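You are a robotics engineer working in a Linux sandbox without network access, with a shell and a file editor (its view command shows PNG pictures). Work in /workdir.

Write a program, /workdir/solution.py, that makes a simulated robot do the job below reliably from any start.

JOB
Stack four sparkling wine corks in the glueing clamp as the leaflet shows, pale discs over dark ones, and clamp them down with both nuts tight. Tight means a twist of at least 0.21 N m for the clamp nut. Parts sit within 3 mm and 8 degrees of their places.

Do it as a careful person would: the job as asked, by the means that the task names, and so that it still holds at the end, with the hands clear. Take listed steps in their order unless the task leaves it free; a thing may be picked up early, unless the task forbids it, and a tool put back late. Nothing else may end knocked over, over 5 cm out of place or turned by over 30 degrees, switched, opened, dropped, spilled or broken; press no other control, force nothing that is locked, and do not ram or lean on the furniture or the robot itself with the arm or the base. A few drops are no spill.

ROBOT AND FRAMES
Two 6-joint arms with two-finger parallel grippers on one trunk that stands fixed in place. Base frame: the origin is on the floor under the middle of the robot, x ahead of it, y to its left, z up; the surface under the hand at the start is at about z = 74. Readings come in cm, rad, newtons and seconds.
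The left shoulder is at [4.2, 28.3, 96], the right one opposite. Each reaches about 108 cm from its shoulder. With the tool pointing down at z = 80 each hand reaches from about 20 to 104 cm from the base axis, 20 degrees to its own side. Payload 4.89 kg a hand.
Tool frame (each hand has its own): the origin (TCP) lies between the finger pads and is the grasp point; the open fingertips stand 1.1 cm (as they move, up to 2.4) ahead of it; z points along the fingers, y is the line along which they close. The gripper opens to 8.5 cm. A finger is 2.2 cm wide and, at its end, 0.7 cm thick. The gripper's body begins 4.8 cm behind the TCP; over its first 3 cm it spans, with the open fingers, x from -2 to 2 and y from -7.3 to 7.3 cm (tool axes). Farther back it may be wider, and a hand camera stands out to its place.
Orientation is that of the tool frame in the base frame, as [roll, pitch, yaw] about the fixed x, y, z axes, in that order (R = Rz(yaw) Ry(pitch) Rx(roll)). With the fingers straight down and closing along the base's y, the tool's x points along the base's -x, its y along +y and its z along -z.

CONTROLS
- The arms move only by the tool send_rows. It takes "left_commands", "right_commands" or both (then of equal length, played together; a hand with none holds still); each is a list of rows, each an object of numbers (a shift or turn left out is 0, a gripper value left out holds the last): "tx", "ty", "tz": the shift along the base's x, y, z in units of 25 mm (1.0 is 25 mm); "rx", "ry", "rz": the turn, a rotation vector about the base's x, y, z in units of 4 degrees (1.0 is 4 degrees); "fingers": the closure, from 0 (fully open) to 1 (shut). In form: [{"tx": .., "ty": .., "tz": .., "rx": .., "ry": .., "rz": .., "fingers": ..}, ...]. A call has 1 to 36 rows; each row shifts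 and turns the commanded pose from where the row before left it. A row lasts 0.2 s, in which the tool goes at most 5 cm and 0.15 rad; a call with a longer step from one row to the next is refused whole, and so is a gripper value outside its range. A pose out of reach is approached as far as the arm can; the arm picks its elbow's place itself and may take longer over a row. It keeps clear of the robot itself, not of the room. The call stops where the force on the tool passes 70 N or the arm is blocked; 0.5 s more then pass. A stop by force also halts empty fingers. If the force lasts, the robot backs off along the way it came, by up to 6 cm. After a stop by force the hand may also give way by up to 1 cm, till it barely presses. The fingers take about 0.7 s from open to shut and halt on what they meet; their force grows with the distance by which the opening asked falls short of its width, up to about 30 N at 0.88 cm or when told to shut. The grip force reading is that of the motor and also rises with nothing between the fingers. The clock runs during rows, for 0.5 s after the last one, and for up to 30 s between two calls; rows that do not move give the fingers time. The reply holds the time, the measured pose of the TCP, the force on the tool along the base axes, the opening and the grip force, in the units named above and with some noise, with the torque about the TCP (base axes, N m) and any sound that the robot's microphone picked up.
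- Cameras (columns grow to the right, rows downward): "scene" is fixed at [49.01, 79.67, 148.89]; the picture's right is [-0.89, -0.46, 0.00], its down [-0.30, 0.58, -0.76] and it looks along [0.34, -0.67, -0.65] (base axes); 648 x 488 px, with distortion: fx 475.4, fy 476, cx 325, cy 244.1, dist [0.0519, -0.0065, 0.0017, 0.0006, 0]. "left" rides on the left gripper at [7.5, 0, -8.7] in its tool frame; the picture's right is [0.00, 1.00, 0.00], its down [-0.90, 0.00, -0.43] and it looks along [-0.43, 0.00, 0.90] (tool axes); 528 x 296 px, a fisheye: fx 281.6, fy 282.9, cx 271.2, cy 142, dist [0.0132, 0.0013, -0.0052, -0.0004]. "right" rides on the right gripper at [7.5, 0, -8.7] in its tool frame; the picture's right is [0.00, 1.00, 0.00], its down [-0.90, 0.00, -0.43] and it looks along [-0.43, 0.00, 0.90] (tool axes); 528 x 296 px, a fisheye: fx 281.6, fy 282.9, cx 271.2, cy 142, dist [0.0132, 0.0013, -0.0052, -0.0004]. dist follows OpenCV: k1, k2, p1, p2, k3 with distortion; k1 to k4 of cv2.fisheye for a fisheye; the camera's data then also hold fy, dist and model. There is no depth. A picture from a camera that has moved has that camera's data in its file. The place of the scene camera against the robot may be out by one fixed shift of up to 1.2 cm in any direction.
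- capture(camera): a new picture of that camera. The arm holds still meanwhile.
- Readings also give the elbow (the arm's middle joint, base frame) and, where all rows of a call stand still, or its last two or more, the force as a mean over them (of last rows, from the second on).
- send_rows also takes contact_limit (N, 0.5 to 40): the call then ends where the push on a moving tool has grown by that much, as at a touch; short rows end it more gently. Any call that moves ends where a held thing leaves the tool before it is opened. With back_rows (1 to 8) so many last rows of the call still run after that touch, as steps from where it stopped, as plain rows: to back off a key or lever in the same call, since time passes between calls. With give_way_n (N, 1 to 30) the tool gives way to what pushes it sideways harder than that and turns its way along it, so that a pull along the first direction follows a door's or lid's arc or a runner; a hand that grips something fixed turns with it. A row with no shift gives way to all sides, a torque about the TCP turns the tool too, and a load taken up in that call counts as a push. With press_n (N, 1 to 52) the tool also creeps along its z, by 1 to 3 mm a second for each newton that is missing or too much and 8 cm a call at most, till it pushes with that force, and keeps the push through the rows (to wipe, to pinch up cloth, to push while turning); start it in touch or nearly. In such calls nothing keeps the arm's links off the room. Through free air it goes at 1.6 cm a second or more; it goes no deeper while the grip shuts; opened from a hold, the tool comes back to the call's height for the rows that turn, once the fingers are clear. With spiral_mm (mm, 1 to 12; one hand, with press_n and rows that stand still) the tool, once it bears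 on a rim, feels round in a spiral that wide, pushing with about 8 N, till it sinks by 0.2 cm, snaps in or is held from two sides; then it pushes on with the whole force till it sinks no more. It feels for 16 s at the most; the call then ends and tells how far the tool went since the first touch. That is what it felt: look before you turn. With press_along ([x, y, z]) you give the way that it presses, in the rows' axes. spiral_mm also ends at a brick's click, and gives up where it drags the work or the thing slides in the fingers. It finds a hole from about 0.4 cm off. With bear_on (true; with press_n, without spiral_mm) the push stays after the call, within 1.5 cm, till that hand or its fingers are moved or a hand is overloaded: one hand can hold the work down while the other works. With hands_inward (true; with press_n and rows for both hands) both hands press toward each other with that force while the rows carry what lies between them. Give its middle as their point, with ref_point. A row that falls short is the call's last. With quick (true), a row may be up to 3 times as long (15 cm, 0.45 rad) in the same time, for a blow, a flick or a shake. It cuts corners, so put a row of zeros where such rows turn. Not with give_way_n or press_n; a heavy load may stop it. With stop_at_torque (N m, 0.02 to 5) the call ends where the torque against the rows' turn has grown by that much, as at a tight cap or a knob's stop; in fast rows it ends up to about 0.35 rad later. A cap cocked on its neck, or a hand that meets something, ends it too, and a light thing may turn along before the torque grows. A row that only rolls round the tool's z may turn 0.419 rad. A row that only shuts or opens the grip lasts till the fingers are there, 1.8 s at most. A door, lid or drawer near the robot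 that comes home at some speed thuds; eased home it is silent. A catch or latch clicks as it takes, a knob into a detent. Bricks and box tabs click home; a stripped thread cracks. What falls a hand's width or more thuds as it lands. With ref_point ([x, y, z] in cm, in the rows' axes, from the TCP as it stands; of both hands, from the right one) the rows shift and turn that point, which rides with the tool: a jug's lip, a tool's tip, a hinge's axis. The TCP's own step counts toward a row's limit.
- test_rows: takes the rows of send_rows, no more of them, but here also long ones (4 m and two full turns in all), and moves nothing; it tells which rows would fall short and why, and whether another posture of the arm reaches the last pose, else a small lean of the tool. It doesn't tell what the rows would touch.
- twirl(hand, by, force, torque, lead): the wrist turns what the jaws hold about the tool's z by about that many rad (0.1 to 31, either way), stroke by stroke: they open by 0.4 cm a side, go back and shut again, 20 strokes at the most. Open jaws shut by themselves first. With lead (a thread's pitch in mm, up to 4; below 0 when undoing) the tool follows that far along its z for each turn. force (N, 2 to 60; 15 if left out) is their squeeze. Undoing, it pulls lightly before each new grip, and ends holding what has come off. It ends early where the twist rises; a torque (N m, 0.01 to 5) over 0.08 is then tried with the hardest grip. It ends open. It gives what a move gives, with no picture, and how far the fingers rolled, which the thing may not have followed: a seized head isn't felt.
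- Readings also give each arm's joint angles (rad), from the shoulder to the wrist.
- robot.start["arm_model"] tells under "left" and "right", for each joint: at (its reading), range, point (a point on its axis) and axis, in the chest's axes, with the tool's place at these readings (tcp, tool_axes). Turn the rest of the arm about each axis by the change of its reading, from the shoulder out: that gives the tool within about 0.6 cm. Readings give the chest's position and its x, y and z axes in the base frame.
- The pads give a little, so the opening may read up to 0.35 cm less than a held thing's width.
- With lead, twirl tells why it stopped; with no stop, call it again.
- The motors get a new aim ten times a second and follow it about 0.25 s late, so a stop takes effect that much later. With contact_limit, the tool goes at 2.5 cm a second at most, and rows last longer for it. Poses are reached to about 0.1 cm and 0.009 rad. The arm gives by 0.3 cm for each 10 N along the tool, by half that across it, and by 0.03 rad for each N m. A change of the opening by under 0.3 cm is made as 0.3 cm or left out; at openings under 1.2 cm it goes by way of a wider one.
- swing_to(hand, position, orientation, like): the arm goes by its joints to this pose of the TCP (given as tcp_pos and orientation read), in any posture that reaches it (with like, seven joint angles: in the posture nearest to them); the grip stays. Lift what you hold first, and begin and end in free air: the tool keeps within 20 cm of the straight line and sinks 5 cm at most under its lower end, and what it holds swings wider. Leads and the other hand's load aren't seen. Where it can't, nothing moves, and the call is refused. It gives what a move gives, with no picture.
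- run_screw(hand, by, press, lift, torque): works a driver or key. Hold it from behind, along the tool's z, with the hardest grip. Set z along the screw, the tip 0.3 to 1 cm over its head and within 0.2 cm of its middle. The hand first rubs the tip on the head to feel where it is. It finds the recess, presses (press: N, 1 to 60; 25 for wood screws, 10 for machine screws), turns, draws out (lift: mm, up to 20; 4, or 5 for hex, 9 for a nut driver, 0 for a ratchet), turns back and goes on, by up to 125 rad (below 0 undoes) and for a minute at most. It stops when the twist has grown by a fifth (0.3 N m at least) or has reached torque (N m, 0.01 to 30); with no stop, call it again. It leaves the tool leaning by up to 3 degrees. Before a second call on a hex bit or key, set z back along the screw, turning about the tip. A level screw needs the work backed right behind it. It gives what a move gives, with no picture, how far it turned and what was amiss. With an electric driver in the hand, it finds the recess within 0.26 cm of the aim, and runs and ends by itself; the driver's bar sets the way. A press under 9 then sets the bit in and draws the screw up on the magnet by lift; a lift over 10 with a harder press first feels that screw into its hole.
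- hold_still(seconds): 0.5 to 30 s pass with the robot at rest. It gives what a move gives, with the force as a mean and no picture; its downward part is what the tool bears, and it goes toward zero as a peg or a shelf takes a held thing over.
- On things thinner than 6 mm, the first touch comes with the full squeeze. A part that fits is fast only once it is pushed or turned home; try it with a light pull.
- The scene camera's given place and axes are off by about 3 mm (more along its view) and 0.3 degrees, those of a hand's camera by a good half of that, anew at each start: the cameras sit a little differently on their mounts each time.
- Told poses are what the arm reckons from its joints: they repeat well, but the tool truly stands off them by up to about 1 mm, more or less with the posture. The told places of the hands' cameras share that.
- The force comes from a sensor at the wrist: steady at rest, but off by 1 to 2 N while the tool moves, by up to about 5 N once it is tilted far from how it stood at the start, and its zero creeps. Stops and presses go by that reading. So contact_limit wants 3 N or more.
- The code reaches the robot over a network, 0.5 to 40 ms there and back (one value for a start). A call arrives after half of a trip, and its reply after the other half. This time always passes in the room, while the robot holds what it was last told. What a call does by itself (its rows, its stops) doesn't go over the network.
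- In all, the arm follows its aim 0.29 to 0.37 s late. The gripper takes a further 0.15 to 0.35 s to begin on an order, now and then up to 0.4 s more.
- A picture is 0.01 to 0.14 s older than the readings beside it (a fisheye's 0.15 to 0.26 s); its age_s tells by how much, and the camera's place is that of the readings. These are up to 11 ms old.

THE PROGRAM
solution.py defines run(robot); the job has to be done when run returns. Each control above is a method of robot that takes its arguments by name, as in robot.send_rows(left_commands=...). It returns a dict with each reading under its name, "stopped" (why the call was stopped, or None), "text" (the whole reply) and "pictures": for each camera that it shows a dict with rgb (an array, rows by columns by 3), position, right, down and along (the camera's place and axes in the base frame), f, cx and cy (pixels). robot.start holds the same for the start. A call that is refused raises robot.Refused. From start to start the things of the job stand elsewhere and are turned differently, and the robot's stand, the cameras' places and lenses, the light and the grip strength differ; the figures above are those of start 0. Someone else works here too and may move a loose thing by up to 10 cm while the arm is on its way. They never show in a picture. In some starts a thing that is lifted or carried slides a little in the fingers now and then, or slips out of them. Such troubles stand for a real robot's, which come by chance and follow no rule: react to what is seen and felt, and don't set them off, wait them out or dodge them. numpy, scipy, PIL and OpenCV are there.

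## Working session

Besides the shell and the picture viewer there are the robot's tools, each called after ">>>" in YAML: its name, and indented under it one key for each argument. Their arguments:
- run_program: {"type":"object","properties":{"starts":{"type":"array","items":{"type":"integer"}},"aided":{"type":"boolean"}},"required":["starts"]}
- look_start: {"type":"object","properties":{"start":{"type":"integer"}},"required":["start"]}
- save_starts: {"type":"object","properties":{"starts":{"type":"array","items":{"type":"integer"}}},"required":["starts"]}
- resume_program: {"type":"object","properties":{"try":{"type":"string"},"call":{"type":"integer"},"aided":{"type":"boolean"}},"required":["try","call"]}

Start 0 reads:
clock: 0.0
left_tcp_pos: [51.4, 22.39, 106.92]
left_orientation: [3.141, 0.0, 3.141]
left_contact_force: [0.0, 0.0, 0.0]
left_torque: [0.0, 0.0, 0.0]
left_grip_width: 8.52
left_gripper_force: 0.0
left_joint angles: [0.134, -0.021, 0.0, 1.78, 1.761, 1.571, 0.134]
left_elbow: [5.01, 41.39, 138.5]
right_tcp_pos: [65.76, -26.72, 105.65]
right_orientation: [3.142, 0.0, -3.142]
right_contact_force: [0.0, 0.0, 0.0]
right_torque: [0.0, 0.0, 0.0]
right_grip_width: 8.52
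right_gripper_force: 0.0
right_joint angles: [0.031, 0.278, 0.0, 1.473, 1.751, 1.571, 0.031]
right_elbow: [17.59, -40.91, 136.89]
chest position: [0.01, -0.01, 95.99]
chest axes: [[1.0, 0.0, 0.0], [0.0, 1.0, 0.0], [0.0, 0.0, 1.0]]
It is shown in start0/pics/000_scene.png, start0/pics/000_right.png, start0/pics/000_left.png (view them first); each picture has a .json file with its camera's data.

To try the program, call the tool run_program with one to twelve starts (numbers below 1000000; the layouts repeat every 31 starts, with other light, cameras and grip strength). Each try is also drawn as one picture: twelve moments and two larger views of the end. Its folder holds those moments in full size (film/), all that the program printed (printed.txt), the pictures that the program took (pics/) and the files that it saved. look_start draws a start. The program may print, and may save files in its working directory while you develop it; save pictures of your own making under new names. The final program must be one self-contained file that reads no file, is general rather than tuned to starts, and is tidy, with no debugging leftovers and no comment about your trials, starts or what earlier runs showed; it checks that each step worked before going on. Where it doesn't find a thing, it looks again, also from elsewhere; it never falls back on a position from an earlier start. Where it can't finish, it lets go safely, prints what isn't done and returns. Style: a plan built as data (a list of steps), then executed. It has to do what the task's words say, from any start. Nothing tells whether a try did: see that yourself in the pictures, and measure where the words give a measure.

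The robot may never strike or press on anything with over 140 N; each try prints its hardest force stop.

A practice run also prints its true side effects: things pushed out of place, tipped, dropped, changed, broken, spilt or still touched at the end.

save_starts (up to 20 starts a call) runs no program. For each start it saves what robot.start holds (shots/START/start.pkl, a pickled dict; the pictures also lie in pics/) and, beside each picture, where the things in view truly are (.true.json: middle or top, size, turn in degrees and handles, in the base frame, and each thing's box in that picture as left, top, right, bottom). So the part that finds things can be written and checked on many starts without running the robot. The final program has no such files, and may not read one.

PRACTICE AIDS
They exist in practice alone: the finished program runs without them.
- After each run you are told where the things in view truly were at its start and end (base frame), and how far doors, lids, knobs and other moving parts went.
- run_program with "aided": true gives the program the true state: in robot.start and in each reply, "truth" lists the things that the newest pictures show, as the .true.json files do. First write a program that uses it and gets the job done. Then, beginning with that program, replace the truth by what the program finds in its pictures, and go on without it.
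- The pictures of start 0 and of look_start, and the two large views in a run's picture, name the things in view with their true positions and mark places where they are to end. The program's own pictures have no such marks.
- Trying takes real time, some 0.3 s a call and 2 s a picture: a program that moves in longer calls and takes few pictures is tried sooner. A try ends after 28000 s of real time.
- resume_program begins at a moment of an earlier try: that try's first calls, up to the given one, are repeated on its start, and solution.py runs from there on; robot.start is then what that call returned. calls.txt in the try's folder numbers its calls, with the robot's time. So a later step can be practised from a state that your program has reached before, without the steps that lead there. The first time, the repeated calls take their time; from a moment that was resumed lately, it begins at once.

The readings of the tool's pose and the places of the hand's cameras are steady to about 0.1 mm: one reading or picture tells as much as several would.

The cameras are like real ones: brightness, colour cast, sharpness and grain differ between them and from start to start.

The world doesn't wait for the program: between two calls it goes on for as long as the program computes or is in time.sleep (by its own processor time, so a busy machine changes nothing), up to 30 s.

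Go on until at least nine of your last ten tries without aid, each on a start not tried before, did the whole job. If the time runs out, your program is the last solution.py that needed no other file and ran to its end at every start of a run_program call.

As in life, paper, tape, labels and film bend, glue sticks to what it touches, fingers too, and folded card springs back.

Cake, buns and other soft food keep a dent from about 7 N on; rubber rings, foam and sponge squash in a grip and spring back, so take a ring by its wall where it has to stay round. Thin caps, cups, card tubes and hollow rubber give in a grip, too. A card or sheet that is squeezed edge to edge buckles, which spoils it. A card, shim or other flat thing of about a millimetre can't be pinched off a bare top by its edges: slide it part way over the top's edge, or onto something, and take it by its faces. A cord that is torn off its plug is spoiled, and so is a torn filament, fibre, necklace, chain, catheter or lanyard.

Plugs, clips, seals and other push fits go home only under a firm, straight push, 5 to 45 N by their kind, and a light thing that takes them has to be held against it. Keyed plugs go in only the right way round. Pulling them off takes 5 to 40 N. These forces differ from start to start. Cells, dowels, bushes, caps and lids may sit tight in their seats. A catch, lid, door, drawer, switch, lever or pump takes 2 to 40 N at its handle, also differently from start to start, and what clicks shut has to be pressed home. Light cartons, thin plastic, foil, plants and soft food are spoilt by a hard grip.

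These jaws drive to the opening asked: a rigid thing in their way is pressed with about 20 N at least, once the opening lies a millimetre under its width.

```bash
cd /workdir && ls -laR . | head -50 && cat start0/pics/*.json
```

```text
.:
total 16
drwxr-xr-x  4 agent agent 4096 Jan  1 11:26 .
drwxr-xr-x 22 root  root  4096 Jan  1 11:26 ..
drwxr-xr-x  2 agent agent 4096 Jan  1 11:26 pics
drwxr-xr-x  3 agent agent 4096 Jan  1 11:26 start0

./pics:
total 8
drwxr-xr-x 2 agent agent 4096 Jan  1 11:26 .
drwxr-xr-x 4 agent agent 4096 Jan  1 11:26 ..

./start0:
total 12
drwxr-xr-x 3 agent agent 4096 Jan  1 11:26 .
drwxr-xr-x 4 agent agent 4096 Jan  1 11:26 ..
drwxr-xr-x 2 agent agent 4096 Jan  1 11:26 pics

./start0/pics:
total 892
drwxr-xr-x 2 agent agent   4096 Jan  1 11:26 .
drwxr-xr-x 3 agent agent   4096 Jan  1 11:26 ..
-rw-r--r-- 1 agent agent    271 Jan  1  1970 000_left.json
-rw-r--r-- 1 agent agent 228058 Jan  1  1970 000_left.png
-rw-r--r-- 1 agent agent    273 Jan  1  1970 000_right.json
-rw-r--r-- 1 agent agent 216231 Jan  1  1970 000_right.png
-rw-r--r-- 1 agent agent    274 Jan  1  1970 000_scene.json
-rw-r--r-- 1 agent agent 444700 Jan  1  1970 000_scene.png
{"position": [43.91, 22.32, 115.66], "right": [-0.0006, 1.0, -0.0006], "down": [0.9028, 0.0008, 0.4301], "along": [0.4301, -0.0003, -0.9028], "f": 281.6, "cx": 271.2, "cy": 142.0, "fy": 282.9, "dist": [0.0132, 0.0013, -0.0052, -0.0004], "model": "fisheye", "age_s": 0.22}{"position": [58.32, -26.71, 114.49], "right": [-0.0001, 1.0, -0.0005], "down": [0.9031, 0.0003, 0.4294], "along": [0.4294, -0.0004, -0.9031], "f": 281.6, "cx": 271.2, "cy": 142.0, "fy": 282.9, "dist": [0.0132, 0.0013, -0.0052, -0.0004], "model": "fisheye", "age_s": 0.229}{"position": [49.01, 79.67, 148.89], "right": [-0.8904, -0.4551, 0.0],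 "down": [-0.297, 0.5811, -0.7577], "along": [0.3448, -0.6747, -0.6526], "f": 475.4, "cx": 325.0, "cy": 244.1, "fy": 476.0, "dist": [0.0519, -0.0065, 0.0017, 0.0006, 0], "model": "radial", "age_s": 0.042}
```

View /workdir/start0/pics/000_scene.png

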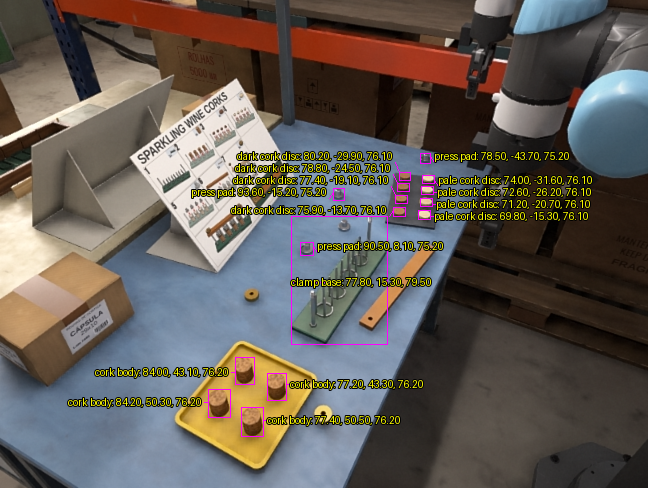

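View /workdir/start0/pics/000_right.png

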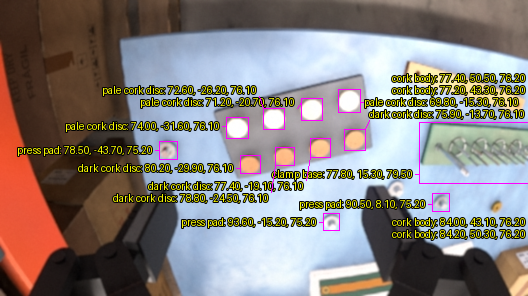

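View /workdir/start0/pics/000_left.png

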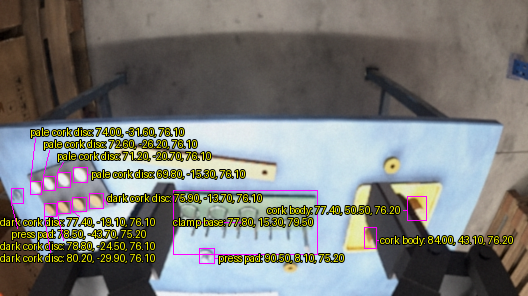

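>>> save_starts:
  starts: [0,1,2,3,4,5,6,7,8,9,10,11,12,13,14,15,16,17,18,19]

```text
shots/0: start.pkl, pics/000_scene.true.json, pics/000_right.true.json, pics/000_left.true.json
shots/1: start.pkl, pics/000_scene.true.json, pics/000_right.true.json, pics/000_left.true.json
shots/2: start.pkl, pics/000_scene.true.json, pics/000_right.true.json, pics/000_left.true.json
shots/3: start.pkl, pics/000_scene.true.json, pics/000_right.true.json, pics/000_left.true.json
shots/4: start.pkl, pics/000_scene.true.json, pics/000_right.true.json, pics/000_left.true.json
shots/5: start.pkl, pics/000_scene.true.json, pics/000_right.true.json, pics/000_left.true.json
shots/6: start.pkl, pics/000_scene.true.json, pics/000_right.true.json, pics/000_left.true.json
shots/7: start.pkl, pics/000_scene.true.json, pics/000_right.true.json, pics/000_left.true.json
shots/8: start.pkl, pics/000_scene.true.json, pics/000_right.true.json, pics/000_left.true.json
shots/9: start.pkl, pics/000_scene.true.json, pics/000_right.true.json, pics/000_left.true.json
shots/10: start.pkl, pics/000_scene.true.json, pics/000_right.true.json, pics/000_left.true.json
shots/11: start.pkl, pics/000_scene.true.json, pics/000_right.true.json, pics/000_left.true.json
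shots/12: start.pkl, pics/000_scene.true.json, pics/000_right.true.json, pics/000_left.true.json
shots/13: start.pkl, pics/000_scene.true.json, pics/000_right.true.json, pics/000_left.true.json
shots/14: start.pkl, pics/000_scene.true.json, pics/000_right.true.json, pics/000_left.true.json
shots/15: start.pkl, pics/000_scene.true.json, pics/000_right.true.json, pics/000_left.true.json
shots/16: start.pkl, pics/000_scene.true.json, pics/000_right.true.json, pics/000_left.true.json
shots/17: start.pkl, pics/000_scene.true.json, pics/000_right.true.json, pics/000_left.true.json
shots/18: start.pkl, pics/000_scene.true.json, pics/000_right.true.json, pics/000_left.true.json
shots/19: start.pkl, pics/000_scene.true.json, pics/000_right.true.json, pics/000_left.true.json
```

```bash
cd /workdir && ls -R shots | head -40; nproc; free -g; python3 -c "import cv2,scipy,numpy,sys;print(cv2.__version__,scipy.__version__,numpy.__version__,sys.version)"; pip list 2>/dev/null
```

```text
shots:
0
1
10
11
12
13
14
15
16
17
18
19
2
3
4
5
6
7
8
9

shots/0:
pics
start.pkl

shots/0/pics:
000_left.json
000_left.png
000_left.true.json
000_right.json
000_right.png
000_right.true.json
000_scene.json
000_scene.png
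000_scene.true.json

shots/1:
pics
start.pkl
2
               total        used        free      shared  buff/cache   available
Mem:               3           0           3           0           0           3
Swap:              0           0           0
4.12.0 1.16.1 2.3.5 3.13.15 (main, Aug  5 2026, 12:25:43) [GCC 15.3.0]
```

>>> save_starts:
  starts: [20,21,22,23,24,25,26,27,28,29,30]

```text
shots/20: start.pkl, pics/000_scene.true.json, pics/000_right.true.json, pics/000_left.true.json
shots/21: start.pkl, pics/000_scene.true.json, pics/000_right.true.json, pics/000_left.true.json
shots/22: start.pkl, pics/000_scene.true.json, pics/000_right.true.json, pics/000_left.true.json
shots/23: start.pkl, pics/000_scene.true.json, pics/000_right.true.json, pics/000_left.true.json
shots/24: start.pkl, pics/000_scene.true.json, pics/000_right.true.json, pics/000_left.true.json
shots/25: start.pkl, pics/000_scene.true.json, pics/000_right.true.json, pics/000_left.true.json
shots/26: start.pkl, pics/000_scene.true.json, pics/000_right.true.json, pics/000_left.true.json
shots/27: start.pkl, pics/000_scene.true.json, pics/000_right.true.json, pics/000_left.true.json
shots/28: start.pkl, pics/000_scene.true.json, pics/000_right.true.json, pics/000_left.true.json
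shots/29: start.pkl, pics/000_scene.true.json, pics/000_right.true.json, pics/000_left.true.json
shots/30: start.pkl, pics/000_scene.true.json, pics/000_right.true.json, pics/000_left.true.json
```

```bash
cd /workdir && cat shots/0/pics/000_scene.true.json; echo; python3 -c "
import pickle
s=pickle.load(open('shots/0/start.pkl','rb'))
for k,v in s.items():
    if k!='pictures': print(k,v)
for k,v in s['pictures'].items():
    print(k,{a:(b if a!='rgb' else b.shape) for a,b in v.items()})
"
mkdir -p tmp; python3 -c "
import cv2
im=cv2.imread('shots/0/pics/000_scene.png')
cv2.imwrite('tmp/a.png',cv2.resize(im[60:290,110:300],None,fx=5,fy=5,interpolation=cv2.INTER_CUBIC))
cv2.imwrite('tmp/b.png',cv2.resize(im[130:480,160:480],None,fx=3.5,fy=3.5,interpolation=cv2.INTER_CUBIC))
"
```

```text
{"time_s": 0.0, "things": [{"name": "clamp base", "centre": [77.8, 15.3, 79.5], "size": [30.0, 8.0, 11.0], "yaw": 89.0, "tilt": 0, "foot_top_z": [74.0, 85.0], "box": [291, 216, 387, 344]}, {"name": "cork body", "centre": [84.0, 43.1, 76.2], "size": [3.0, 3.0, 3.6], "yaw": -91.0, "tilt": 0, "foot_top_z": [74.4, 78.0], "box": [235, 357, 254, 384]}, {"name": "dark cork disc", "centre": [75.9, -13.7, 76.1], "size": [3.0, 3.0, 0.6], "yaw": -75.0, "tilt": 0, "foot_top_z": [75.8, 76.4], "box": [393, 207, 405, 216]}, {"name": "pale cork disc", "centre": [69.8, -15.3, 76.1], "size": [3.0, 3.0, 0.6], "yaw": -75.0, "tilt": 0, "foot_top_z": [75.8, 76.4], "box": [418, 210, 430, 219]}, {"name": "press pad", "centre": [93.6, -15.2, 75.2], "size": [3.0, 3.0, 2.4], "yaw": 124.0, "tilt": 0, "foot_top_z": [74.0, 76.4], "box": [333, 188, 344, 200]}, {"name": "cork body", "centre": [84.2, 50.3, 76.2], "size": [3.0, 3.0, 3.6], "yaw": -91.0, "tilt": 0, "foot_top_z": [74.4, 78.0], "box": [208, 389, 230, 417]},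 {"name": "dark cork disc", "centre": [77.4, -19.1, 76.1], "size": [3.0, 3.0, 0.6], "yaw": -75.0, "tilt": 0, "foot_top_z": [75.8, 76.4], "box": [395, 195, 407, 203]}, {"name": "pale cork disc", "centre": [71.2, -20.7, 76.1], "size": [3.0, 3.0, 0.6], "yaw": -75.0, "tilt": 0, "foot_top_z": [75.8, 76.4], "box": [420, 198, 432, 206]}, {"name": "press pad", "centre": [78.5, -43.7, 75.2], "size": [3.0, 3.0, 2.4], "yaw": -112.0, "tilt": 0, "foot_top_z": [74.0, 76.4], "box": [420, 153, 430, 163]}, {"name": "cork body", "centre": [77.2, 43.3, 76.2], "size": [3.0, 3.0, 3.6], "yaw": -91.0, "tilt": 0, "foot_top_z": [74.4, 78.0], "box": [267, 373, 286, 400]}, {"name": "dark cork disc", "centre": [78.8, -24.5, 76.1], "size": [3.0, 3.0, 0.6], "yaw": -75.0, "tilt": 0, "foot_top_z": [75.8, 76.4], "box": [397, 183, 409, 191]}, {"name": "pale cork disc", "centre": [72.6, -26.2, 76.1], "size": [3.0, 3.0, 0.6], "yaw": -75.0, "tilt": 0, "foot_top_z": [75.8, 76.4], "box": [421, 186, 433, 194]}, {"name": "press pad", "centre": [90.5, 8.1, 75.2], "size": [3.0, 3.0, 2.4], "yaw": 135.0, "tilt": 0, "foot_top_z": [74.0, 76.4], "box": [300, 242, 313, 255]}, {"name": "cork body", "centre": [77.4, 50.5, 76.2], "size": [3.0, 3.0, 3.6], "yaw": -91.0, "tilt": 0, "foot_top_z": [74.4, 78.0], "box": [241, 407, 263, 436]}, {"name": "dark cork disc", "centre": [80.2, -29.9, 76.1], "size": [3.0, 3.0, 0.6], "yaw": -75.0, "tilt": 0, "foot_top_z": [75.8, 76.4], "box": [399, 172, 410, 180]}, {"name": "pale cork disc", "centre": [74.0, -31.6, 76.1], "size": [3.0, 3.0, 0.6], "yaw": -75.0, "tilt": 0, "foot_top_z": [75.8, 76.4], "box": [422, 175, 434, 183]}]}
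stopped None
text clock: 0.0
left_tcp_pos: [51.4, 22.39, 106.92]
left_orientation: [3.141, 0.0, 3.141]
left_contact_force: [0.0, 0.0, 0.0]
left_torque: [0.0, 0.0, 0.0]
left_grip_width: 8.52
left_gripper_force: 0.0
left_joint angles: [0.134, -0.021, 0.0, 1.78, 1.761, 1.571, 0.134]
left_elbow: [5.01, 41.39, 138.5]
right_tcp_pos: [65.76, -26.72, 105.65]
right_orientation: [3.142, 0.0, -3.142]
right_contact_force: [0.0, 0.0, 0.0]
right_torque: [0.0, 0.0, 0.0]
right_grip_width: 8.52
right_gripper_force: 0.0
right_joint angles: [0.031, 0.278, 0.0, 1.473, 1.751, 1.571, 0.031]
right_elbow: [17.59, -40.91, 136.89]
chest position: [0.01, -0.01, 95.99]
chest axes: [[1.0, 0.0, 0.0], [0.0, 1.0, 0.0], [0.0, 0.0, 1.0]]
clock 0.0
left_tcp_pos [51.4, 22.39, 106.92]
left_orientation [3.141, 0.0, 3.141]
left_contact_force [0.0, 0.0, 0.0]
left_torque [0.0, 0.0, 0.0]
left_grip_width 8.52
left_gripper_force 0.0
left_joint angles [0.134, -0.021, 0.0, 1.78, 1.761, 1.571, 0.134]
left_elbow [5.01, 41.39, 138.5]
right_tcp_pos [65.76, -26.72, 105.65]
right_orientation [3.142, 0.0, -3.142]
right_contact_force [0.0, 0.0, 0.0]
right_torque [0.0, 0.0, 0.0]
right_grip_width 8.52
right_gripper_force 0.0
right_joint angles [0.031, 0.278, 0.0, 1.473, 1.751, 1.571, 0.031]
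right_elbow [17.59, -40.91, 136.89]
chest position [0.01, -0.01, 95.99]
chest axes [[1.0, 0.0, 0.0], [0.0, 1.0, 0.0], [0.0, 0.0, 1.0]]
arm_model {'left': {'at': [0.13387, -0.02094, 0.0, 1.78111, 1.76034, 1.57062, 0.13387], 'range': [[-2.96706, 2.96706], [-1.65806, 1.95477], [0.0, 0.0], [0.03491, 2.86234], [-1.15192, 4.76475], [-2.96706, 2.96706], [-3.05433, 3.05433]], 'point': [[6.0, 42.0, 0.0], [4.16, 28.32, 0.0], [4.16, 28.32, 0.0], [5.03, 41.42, 42.49], [43.18, 36.29, 35.11], [41.49, 23.7, 35.11], [51.4, 22.37, 25.12]], 'axis': [[0.0, 0.0, -1.0], [0.1334, 0.9911, 0.0], [0.0, 0.0, 0.0], [0.1334, 0.9911, 0.0], [-0.1334, -0.9911, 0.0], [0.9911, -0.1334, 0.0002], [-0.0002, 0.0001, 1.0]], 'slides': [False, False, False, False, False, False, False], 'tcp': [51.4, 22.37, 10.91], 'tool_axes': [[-1.0, 0.0, -0.0002], [0.0, 1.0, -0.0001], [0.0002, -0.0001, -1.0]]}, 'right': {'at': [0.03142, 0.27733, 0.0, 1.47306, 1.74987, 1.57097, 0.03211], 'range': [[-2.96706, 2.96706], [-1.65806, 1.95477], [0.0, 0.0], [0.03491, 2.86234], [-1.15192, 4.76475], [-2.96706, 2.96706], [-3.05433, 3.05433]], 'point': [[6.0, -42.0, 0.0], [5.57, -28.21, 0.0], [5.57, -28.21, 0.0], [17.61, -40.93, 40.88], [56.16, -39.72, 33.87], [55.76, -27.03, 33.87], [65.75, -26.71, 23.86]], 'axis': [[0.0, 0.0, 1.0], [-0.0315, 0.9995, 0.0], [0.0, 0.0, 0.0], [-0.0315, 0.9995, 0.0], [0.0315, -0.9995, 0.0], [-0.9995, -0.0315, 0.0005], [-0.0005, -0.0002, -1.0]], 'slides': [False, False, False, False, False, False, False], 'tcp': [65.74, -26.72, 9.66], 'tool_axes': [[-1.0, 0.0006, 0.0005], [0.0006, 1.0, -0.0002], [-0.0005, -0.0002, -1.0]]}}
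scene {'position': array([ 49.01,  79.67, 148.89]), 'right': array([-0.8904, -0.4551,  0.    ]), 'down': array([-0.297 ,  0.5811, -0.7577]), 'along': array([ 0.3448, -0.6747, -0.6526]), 'f': 475.4, 'cx': 325.0, 'cy': 244.1, 'fy': 476.0, 'dist': array([ 0.0519, -0.0065,  0.0017,  0.0006,  0.    ]), 'model': 'radial', 'age_s': 0.042, 'rgb': (488, 648, 3)}
right {'position': array([ 58.32, -26.71, 114.49]), 'right': array([-1.e-04,  1.e+00, -5.e-04]), 'down': array([9.031e-01, 3.000e-04, 4.294e-01]), 'along': array([ 4.294e-01, -4.000e-04, -9.031e-01]), 'f': 281.6, 'cx': 271.2, 'cy': 142.0, 'fy': 282.9, 'dist': array([ 0.0132,  0.0013, -0.0052, -0.0004]), 'model': 'fisheye', 'age_s': 0.229, 'rgb': (296, 528, 3)}
left {'position': array([ 43.91,  22.32, 115.66]), 'right': array([-6.e-04,  1.e+00, -6.e-04]), 'down': array([9.028e-01, 8.000e-04, 4.301e-01]), 'along': array([ 4.301e-01, -3.000e-04, -9.028e-01]), 'f': 281.6, 'cx': 271.2, 'cy': 142.0, 'fy': 282.9, 'dist': array([ 0.0132,  0.0013, -0.0052, -0.0004]), 'model': 'fisheye', 'age_s': 0.22, 'rgb': (296, 528, 3)}
```

View /workdir/tmp/a.png

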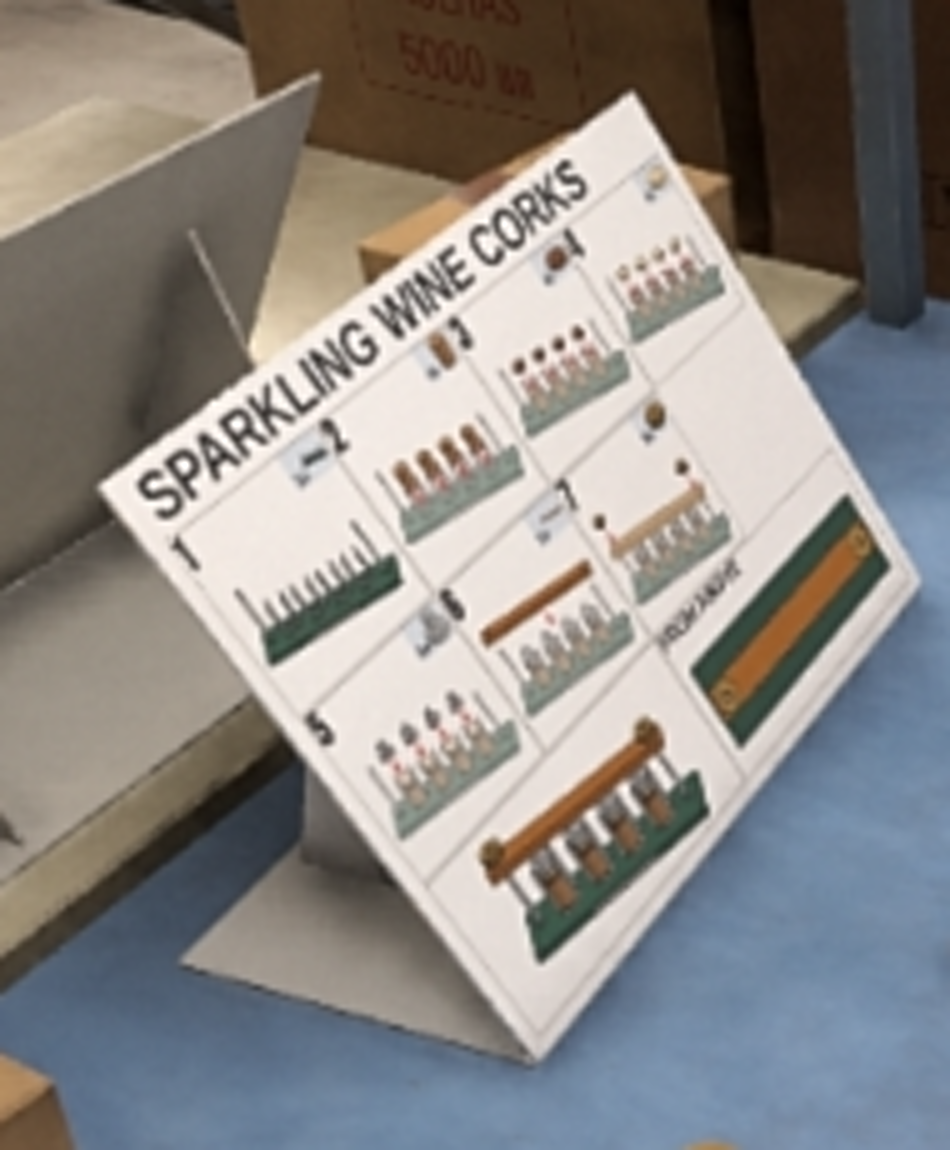

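View /workdir/tmp/b.png

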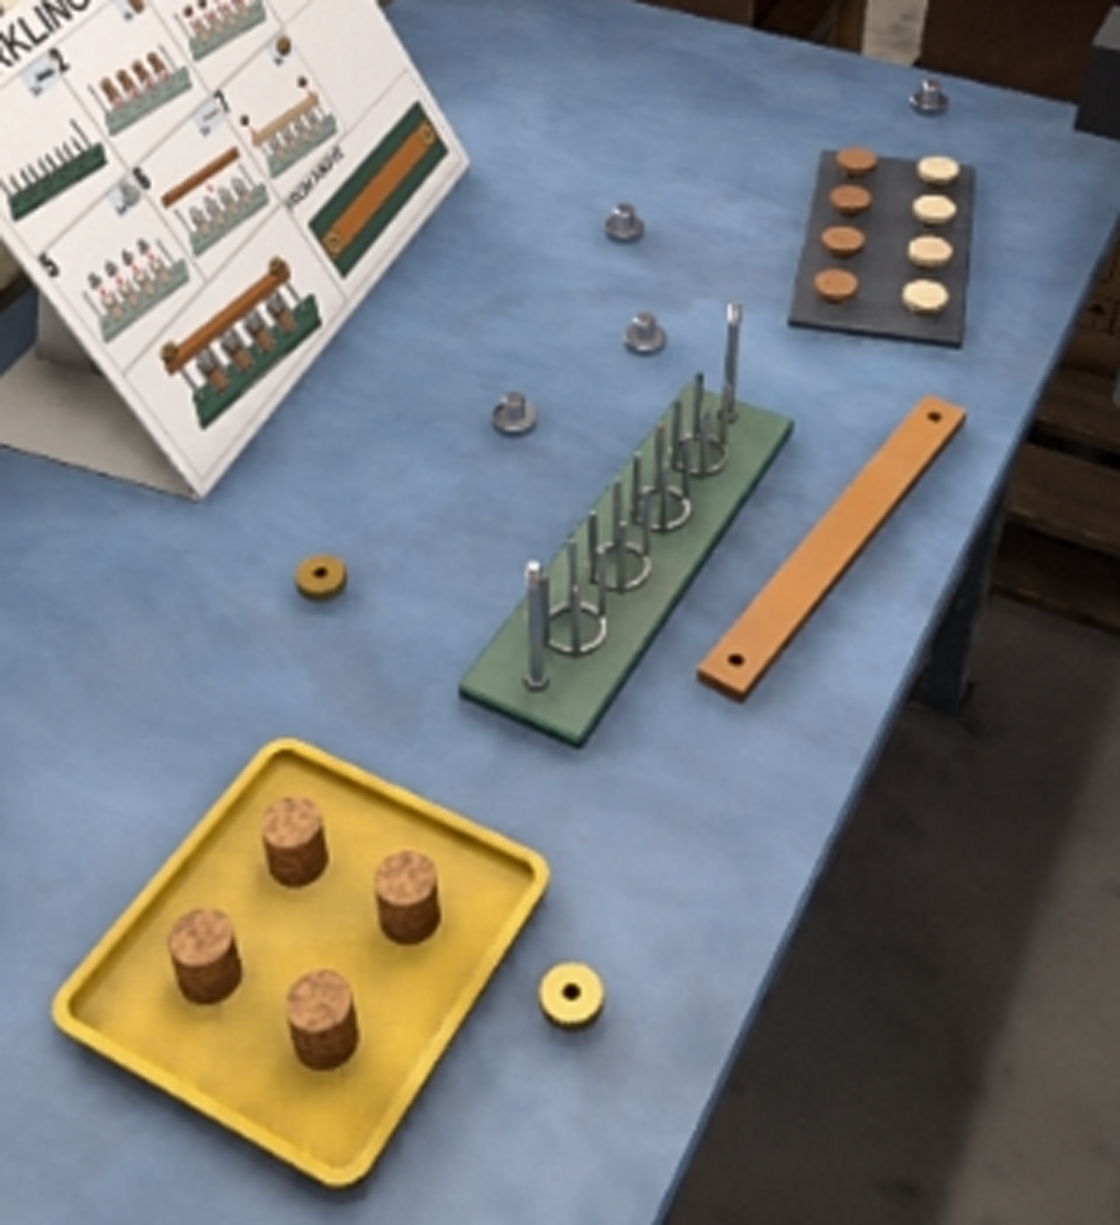

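```bash
cd /workdir && python3 -c "
import cv2,numpy as np
for k in range(0,31,6):
    ims=[cv2.imread(f'shots/{i}/pics/000_scene.png') for i in range(k,min(k+6,31))]
    print([i.shape for i in ims])
    while len(ims)<6: ims.append(np.zeros_like(ims[0]))
    ims=[cv2.resize(i,(648,488)) for i in ims]
    cv2.imwrite(f'tmp/m{k}.png',np.vstack([np.hstack(ims[:3]),np.hstack(ims[3:])]))
"
python3 -c "
import json,pickle,collections
for i in range(31):
    T={}
    for c in ['scene','left','right']:
        for t in json.load(open(f'shots/{i}/pics/000_{c}.true.json'))['things']:
            T[(t['name'],tuple(t['centre']))]=t
    s=pickle.load(open(f'shots/{i}/start.pkl','rb'))
    print(i,s['left_tcp_pos'],s['right_tcp_pos'],s['pictures']['scene']['position'],s['chest position'])
    d=collections.defaultdict(list)
    for (n,c),t in T.items(): d[n].append(t)
    for n,l in d.items():
        print('   ',n,l[0]['size'],l[0]['foot_top_z'],[(t['centre'][:2],t['yaw']) if n in('clamp base','clamp bar') else t['centre'][:2] for t in l])
" | head -120
```

```text
[(488, 648, 3), (488, 648, 3), (488, 648, 3), (488, 648, 3), (488, 648, 3), (488, 648, 3)]
[(488, 648, 3), (488, 648, 3), (488, 648, 3), (488, 648, 3), (488, 648, 3), (488, 648, 3)]
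[(488, 648, 3), (488, 648, 3), (488, 648, 3), (488, 648, 3), (488, 648, 3), (488, 648, 3)]
[(488, 648, 3), (488, 648, 3), (488, 648, 3), (488, 648, 3), (488, 648, 3), (488, 648, 3)]
[(488, 648, 3), (488, 648, 3), (488, 648, 3), (488, 648, 3), (488, 648, 3), (488, 648, 3)]
[(488, 648, 3)]
0 [51.4, 22.39, 106.92] [65.76, -26.72, 105.65] [ 49.01  79.67 148.89] [0.01, -0.01, 95.99]
    clamp base [30.0, 8.0, 11.0] [74.0, 85.0] [([77.8, 15.3], 89.0)]
    cork body [3.0, 3.0, 3.6] [74.4, 78.0] [[84.0, 43.1], [84.2, 50.3], [77.2, 43.3], [77.4, 50.5]]
    dark cork disc [3.0, 3.0, 0.6] [75.8, 76.4] [[75.9, -13.7], [77.4, -19.1], [78.8, -24.5], [80.2, -29.9]]
    pale cork disc [3.0, 3.0, 0.6] [75.8, 76.4] [[69.8, -15.3], [71.2, -20.7], [72.6, -26.2], [74.0, -31.6]]
    press pad [3.0, 3.0, 2.4] [74.0, 76.4] [[93.6, -15.2], [78.5, -43.7], [90.5, 8.1]]
1 [55.93, 19.81, 101.22] [55.35, -21.86, 101.56] [ 47.79  65.91 146.61] [0.0, -0.02, 95.99]
    clamp base [30.0, 8.0, 11.0] [74.0, 85.0] [([77.4, 7.1], -95.0)]
    cork body [3.0, 3.0, 3.6] [74.4, 78.0] [[80.4, 31.5], [82.1, 38.5], [73.7, 33.1], [75.5, 40.1]]
    dark cork disc [3.0, 3.0, 0.6] [75.8, 76.4] [[83.6, -13.8], [85.9, -18.9], [88.1, -24.1], [90.3, -29.2]]
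    pale cork disc [3.0, 3.0, 0.6] [75.8, 76.4] [[77.8, -16.3], [80.0, -21.5], [82.2, -26.6], [84.5, -31.7]]
    press pad [3.0, 3.0, 2.4] [74.0, 76.4] [[89.6, 9.7], [64.9, -20.2], [86.4, -2.2]]
2 [62.5, 23.4, 107.43] [57.52, -32.08, 108.84] [ 60.11 -50.15 169.18] [0.01, -0.0, 96.0]
    clamp base [30.0, 8.0, 11.0] [74.0, 85.0] [([95.6, 12.4], 101.0)]
    cork body [3.0, 3.0, 3.6] [74.4, 78.0] [[91.6, 45.1], [89.3, 51.9], [85.1, 42.9], [82.9, 49.8]]
    dark cork disc [3.0, 3.0, 0.6] [75.8, 76.4] [[80.1, -15.8], [78.7, -21.3], [77.3, -26.7], [75.9, -32.1]]
    pale cork disc [3.0, 3.0, 0.6] [75.8, 76.4] [[73.9, -14.2], [72.5, -19.6], [71.1, -25.1], [69.7, -30.5]]
    press pad [3.0, 3.0, 2.4] [74.0, 76.4] [[93.2, -7.2], [89.8, -28.4], [89.1, -23.0]]
3 [56.26, 22.98, 105.29] [58.44, -32.09, 106.44] [ 52.93  75.96 145.39] [-0.01, -0.0, 96.0]
    clamp base [30.0, 8.0, 11.0] [74.0, 85.0] [([79.7, 9.4], -81.0)]
    cork body [3.0, 3.0, 3.6] [74.4, 78.0] [[76.8, 41.8], [76.1, 49.0], [70.1, 41.2], [69.4, 48.3]]
    dark cork disc [3.0, 3.0, 0.6] [75.8, 76.4] [[78.2, -16.3], [78.0, -21.8], [77.9, -27.4], [77.7, -33.0]]
    pale cork disc [3.0, 3.0, 0.6] [75.8, 76.4] [[71.8, -16.1], [71.6, -21.7], [71.5, -27.3], [71.3, -32.9]]
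    press pad [3.0, 3.0, 2.4] [74.0, 76.4] [[95.1, -10.5], [89.5, -2.1], [85.8, -18.6]]
4 [54.15, 14.46, 107.83] [63.88, -30.15, 110.86] [ 51.11  61.45 163.72] [-0.0, 0.01, 96.0]
    clamp base [30.0, 8.0, 11.0] [74.0, 85.0] [([81.8, 6.5], -86.0)]
    cork body [3.0, 3.0, 3.6] [74.4, 78.0] [[82.8, 41.7], [84.3, 48.7], [76.2, 43.0], [77.6, 50.1]]
    dark cork disc [3.0, 3.0, 0.6] [75.8, 76.4] [[74.4, -14.9], [75.6, -20.4], [76.8, -25.9], [78.0, -31.3]]
    pale cork disc [3.0, 3.0, 0.6] [75.8, 76.4] [[68.2, -16.3], [69.4, -21.8], [70.6, -27.2], [71.8, -32.7]]
    press pad [3.0, 3.0, 2.4] [74.0, 76.4] [[86.1, -30.9], [98.8, -2.2], [94.6, 8.2]]
5 [62.45, 22.1, 108.26] [50.04, -25.24, 108.13] [ 44.03 111.24 159.83] [0.0, -0.02, 95.99]
    clamp base [30.0, 8.0, 11.0] [74.0, 85.0] [([81.9, 12.0], 78.0)]
    cork body [3.0, 3.0, 3.6] [74.4, 78.0] [[85.5, 42.4], [87.8, 49.2], [79.0, 44.5], [81.3, 51.4]]
    dark cork disc [3.0, 3.0, 0.6] [75.8, 76.4] [[88.4, -10.2], [88.6, -15.8], [88.9, -21.4], [89.2, -27.0]]
    pale cork disc [3.0, 3.0, 0.6] [75.8, 76.4] [[82.0, -10.5], [82.3, -16.1], [82.5, -21.7], [82.8, -27.3]]
    press pad [3.0, 3.0, 2.4] [74.0, 76.4] [[69.7, -20.4], [92.7, 8.7], [99.5, -15.6]]
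6 [52.94, 18.35, 109.12] [56.31, -30.29, 111.19] [ 59.88 -67.04 159.16] [0.0, -0.02, 95.99]
    clamp base [30.0, 8.0, 11.0] [74.0, 85.0] [([82.9, 7.6], -95.0)]
    cork body [3.0, 3.0, 3.6] [74.4, 78.0] [[77.8, 31.8], [76.6, 38.9], [71.1, 30.7], [69.9, 37.8]]
    dark cork disc [3.0, 3.0, 0.6] [75.8, 76.4] [[75.9, -14.8], [77.6, -20.1], [79.3, -25.4], [81.0, -30.8]]
    pale cork disc [3.0, 3.0, 0.6] [75.8, 76.4] [[69.8, -16.7], [71.5, -22.1], [73.2, -27.4], [74.9, -32.7]]
    press pad [3.0, 3.0, 2.4] [74.0, 76.4] [[96.0, 3.6], [98.4, -12.3], [88.6, -18.4]]
7 [53.46, 16.9, 104.64] [55.33, -29.27, 103.36] [ 55.33  64.9  161.11] [0.0, -0.0, 96.0]
    clamp base [30.0, 8.0, 11.0] [74.0, 85.0] [([90.6, 15.9], 83.0)]
    cork body [3.0, 3.0, 3.6] [74.4, 78.0] [[75.8, 42.1], [76.6, 49.3], [69.0, 43.0], [69.9, 50.1]]
    dark cork disc [3.0, 3.0, 0.6] [75.8, 76.4] [[88.8, -7.8], [88.3, -13.4], [87.8, -19.0], [87.2, -24.5]]
    pale cork disc [3.0, 3.0, 0.6] [75.8, 76.4] [[82.5, -7.2], [81.9, -12.8], [81.4, -18.3], [80.8, -23.9]]
    press pad [3.0, 3.0, 2.4] [74.0, 76.4] [[66.4, -21.0], [95.8, -11.1], [83.7, -33.4]]
8 [53.37, 17.06, 107.82] [51.43, -22.16, 103.69] [ 44.69  75.47 151.61] [0.0, 0.0, 96.01]
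    clamp base [30.0, 8.0, 11.0] [74.0, 85.0] [([82.3, 11.1], -90.0)]
    cork body [3.0, 3.0, 3.6] [74.4, 78.0] [[83.8, 45.1], [80.8, 51.6], [77.6, 42.3], [74.6, 48.8]]
    dark cork disc [3.0, 3.0, 0.6] [75.8, 76.4] [[76.1, -11.4], [76.8, -16.9], [77.5, -22.5], [78.1, -28.0]]
    pale cork disc [3.0, 3.0, 0.6] [75.8, 76.4] [[69.7, -12.1], [70.4, -17.7], [71.1, -23.3], [71.8, -28.8]]
    press pad [3.0, 3.0, 2.4] [74.0, 76.4] [[92.5, 12.1], [69.2, 7.6], [73.6, -41.9]]
9 [52.89, 18.57, 102.11] [67.09, -27.28, 100.03] [ 37.46 102.37 162.85] [0.01, -0.0, 96.01]
    clamp base [30.0, 8.0, 11.0] [74.0, 85.0] [([79.6, 7.2], -177.0)]
    cork body [3.0, 3.0, 3.6] [74.4, 78.0] [[86.1, 40.8], [83.8, 47.6], [79.6, 38.7], [77.4, 45.5]]
    dark cork disc [3.0, 3.0, 0.6] [75.8, 76.4] [[81.6, -16.7], [80.0, -22.1], [78.4, -27.4], [76.9, -32.8]]
    pale cork disc [3.0, 3.0, 0.6] [75.8, 76.4] [[75.5, -14.9], [73.9, -20.2], [72.3, -25.6], [70.7, -31.0]]
    press pad [3.0, 3.0, 2.4] [74.0, 76.4] [[89.0, 16.3], [76.2, -2.9], [85.7, -43.8]]
10 [70.43, 25.41, 99.34] [60.54, -41.5, 104.75] [ 21.69 -47.53 159.08] [-0.0, -0.0, 96.01]
    clamp base [30.0, 8.0, 11.0] [74.0, 85.0] [([84.0, 8.3], 132.0)]
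    cork body [3.0, 3.0, 3.6] [74.4, 78.0] [[78.4, 40.1], [79.6, 47.2], [71.6, 41.2], [72.8, 48.3]]
    dark cork disc [3.0, 3.0, 0.6] [75.8, 76.4] [[80.1, -16.1], [79.6, -21.6], [79.0, -27.2], [78.4, -32.8]]
    pale cork disc [3.0, 3.0, 0.6] [75.8, 76.4] [[73.8, -15.4], [73.2, -21.0], [72.6, -26.6], [72.1, -32.1]]
    press pad [3.0, 3.0, 2.4] [74.0, 76.4] [[64.5, -25.8], [66.1, -6.7], [95.5, -11.0]]
11 [53.07, 17.95, 101.04] [68.95, -26.36, 104.55] [ 53.94  79.61 137.2 ] [-0.01, 0.0, 96.0]
    clamp base [30.0, 8.0, 11.0] [74.0, 85.0] [([81.8, 9.9], -89.0)]
    cork body [3.0, 3.0, 3.6] [74.4, 78.0] [[86.9, 39.7], [86.4, 46.9], [80.1, 39.3], [79.6, 46.5]]
    dark cork disc [3.0, 3.0, 0.6] [75.8, 76.4] [[80.9, -12.8], [79.6, -18.3], [78.2, -23.7], [76.9, -29.1]]
    pale cork disc [3.0, 3.0, 0.6] [75.8, 76.4] [[74.7, -11.3], [73.3, -16.7], [72.0, -22.2], [70.7, -27.6]]
    press pad [3.0, 3.0, 2.4] [74.0, 76.4] [[100.4, 3.7], [94.6, -20.7], [99.9, 12.0]]
12 [63.3, 12.74, 102.26] [53.83, -29.87, 98.89] [ 50.   -72.38 154.43] [0.0, -0.01, 96.0]
    clamp base [30.0, 8.0, 11.0] [74.0, 85.0] [([82.0, 8.4], 98.0)]
    cork body [3.0, 3.0, 3.6] [74.4, 78.0] [[88.3, 32.1], [88.8, 39.3], [81.5, 32.6], [82.0, 39.8]]
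    dark cork disc [3.0, 3.0, 0.6] [75.8, 76.4] [[80.3, -14.0], [80.0, -19.6], [79.8, -25.2], [79.5, -30.8]]
    pale cork disc [3.0, 3.0, 0.6] [75.8, 76.4] [[73.9, -13.7], [73.7, -19.3], [73.4, -24.9], [73.1, -30.5]]
    press pad [3.0, 3.0, 2.4] [74.0, 76.4] [[94.3, -5.5], [66.8, -39.1], [97.7, -35.5]]
13 [53.41, 17.04, 104.29] [64.8, -33.61, 103.84] [ 55.32  75.54 147.56] [-0.0, 0.01, 95.98]
    clamp base [30.0, 8.0, 11.0] [74.0, 85.0] [([83.0, 10.0], -90.0)]
    cork body [3.0, 3.0, 3.6] [74.4, 78.0] [[91.2, 38.8], [91.4, 46.0], [84.4, 39.0], [84.6, 46.2]]
    dark cork disc [3.0, 3.0, 0.6] [75.8, 76.4] [[72.5, -13.9], [73.2, -19.5], [73.9, -25.0], [74.6, -30.6]]
    pale cork disc [3.0, 3.0, 0.6] [75.8, 76.4] [[66.1, -14.7], [66.8, -20.2], [67.5, -25.8], [68.2, -31.4]]
    press pad [3.0, 3.0, 2.4] [74.0, 76.4] [[99.6, -26.2], [97.4, 0.6], [93.7, -19.1]]
14 [53.46, 16.92, 105.62] [55.82, -29.75, 107.03] [ 45.38  77.66 158.29] [-0.02, -0.0, 96.01]
    clamp base [30.0, 8.0, 11.0] [74.0, 85.0] [([81.0, 14.3], -79.0)]
    cork body [3.0, 3.0, 3.6] [74.4, 78.0] [[87.2, 38.0], [88.8, 45.1], [80.6, 39.6], [82.2, 46.6]]
    dark cork disc [3.0, 3.0, 0.6] [75.8, 76.4] [[80.2, -12.7], [80.1, -18.3], [80.0, -23.9], [79.9, -29.5]]
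    pale cork disc [3.0, 3.0, 0.6] [75.8, 76.4] [[73.8, -12.6], [73.7, -18.2], [73.6, -23.8], [73.5, -29.4]]
    press pad [3.0, 3.0, 2.4] [74.0, 76.4] [[65.8, 1.7], [66.9, -11.6], [64.2, -24.7]]
15 [60.64, 23.54, 107.05] [62.2, -22.32, 110.43] [ 44.49 -69.77 141.35] [-0.0, 0.0, 95.99]
    clamp base [30.0, 8.0, 11.0] [74.0, 85.0] [([82.6, 11.4], -91.0)]
    cork body [3.0, 3.0, 3.6] [74.4, 78.0] [[78.1, 42.6], [79.7, 49.6], [71.5, 44.1], [73.0, 51.1]]
    dark cork disc [3.0, 3.0, 0.6] [75.8, 76.4] [[81.2, -15.2], [79.2, -20.4], [77.2, -25.6], [75.2, -30.9]]
    pale cork disc [3.0, 3.0, 0.6] [75.8, 76.4] [[75.3, -12.9], [73.3, -18.1], [71.3, -23.3], [69.3, -28.6]]
    press pad [3.0, 3.0, 2.4] [74.0, 76.4] [[78.4, -38.5], [99.5, 19.5], [100.3, 3.6]]
16 [66.83, 17.73, 102.48] [53.08, -31.27, 99.54] [ 65.3   81.31 142.66] [0.0, -0.0, 96.01]
    clamp base [30.0, 8.0, 11.0] [74.0, 85.0] [([96.9, 9.7], 100.0)]
    cork body [3.0, 3.0, 3.6] [74.4, 78.0] [[78.9, 38.7], [76.9, 45.6], [72.3, 36.9], [70.4, 43.8]]
    dark cork disc [3.0, 3.0, 0.6] [75.8, 76.4] [[78.2, -13.6], [79.1, -19.1], [80.1, -24.6], [81.0, -30.1]]
    pale cork disc [3.0, 3.0, 0.6] [75.8, 76.4] [[71.9, -14.6], [72.8, -20.1], [73.7, -25.7], [74.7, -31.2]]
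    press pad [3.0, 3.0, 2.4] [74.0, 76.4] [[78.7, 8.8], [91.4, -34.5], [92.4, -18.8]]
17 [58.48, 24.93, 107.0] [51.68, -29.74, 108.59] [ 50.58 -58.66 150.55] [-0.01, 0.01, 95.98]
    clamp base [30.0, 8.0, 11.0] [74.0, 85.0] [([87.7, 3.6], 88.0)]
    cork body [3.0, 3.0, 3.6] [74.4, 78.0] [[75.4, 37.6], [78.6, 44.0], [69.3, 40.7], [72.6, 47.1]]
    dark cork disc [3.0, 3.0, 0.6] [75.8, 76.4] [[78.0, -15.4], [77.4, -21.0], [76.9, -26.6], [76.3, -32.2]]
    pale cork disc [3.0, 3.0, 0.6] [75.8, 76.4] [[71.6, -14.8], [71.0, -20.4], [70.5, -26.0], [70.0, -31.5]]
    press pad [3.0, 3.0, 2.4] [74.0, 76.4] [[75.4, 9.8], [63.4, -23.4], [97.2, -1.3]]
18 [54.14, 14.57, 101.79] [60.71, -43.27, 106.33] [ 50.94  70.8  163.37] [0.01, -0.02, 95.99]
    clamp base [30.0, 8.0, 11.0] [74.0, 85.0] [([85.7, 9.8], -124.0)]
    cork body [3.0, 3.0, 3.6] [74.4, 78.0] [[80.0, 43.7], [77.5, 50.5], [73.6, 41.4], [71.1, 48.1]]
    dark cork disc [3.0, 3.0, 0.6] [75.8, 76.4] [[73.7, -13.4], [73.1, -18.9], [72.6, -24.5], [72.0, -30.1]]
    pale cork disc [3.0, 3.0, 0.6] [75.8, 76.4] [[67.3, -12.7], [66.8, -18.3], [66.2, -23.8], [65.6, -29.4]]
    press pad [3.0, 3.0, 2.4] [74.0, 76.4] [[64.9, -39.5], [91.4, -15.0], [84.6, -15.7]]
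19 [52.06, 20.85, 108.02] [63.47, -29.99, 99.67] [ 49.86  54.33 166.25] [0.0, -0.0, 96.01]
    clamp base [30.0, 8.0, 11.0] [74.0, 85.0] [([92.3, 10.7], -58.0)]
    cork body [3.0, 3.0, 3.6] [74.4, 78.0] [[87.0, 42.4], [84.7, 49.3], [80.6, 40.3], [78.3, 47.1]]
    dark cork disc [3.0, 3.0, 0.6] [75.8, 76.4] [[72.1, -14.3], [73.5, -19.7], [75.0, -25.1], [76.4, -30.5]]
    pale cork disc [3.0, 3.0, 0.6] [75.8, 76.4] [[65.9, -15.9], [67.4, -21.3], [68.8, -26.8], [70.2, -32.2]]
    press pad [3.0, 3.0, 2.4] [74.0, 76.4] [[77.4, 13.7], [91.8, -19.9], [96.7, -41.6]]Exception ignored on flushing sys.stdout:
BrokenPipeError: [Errno 32] Broken pipe
```

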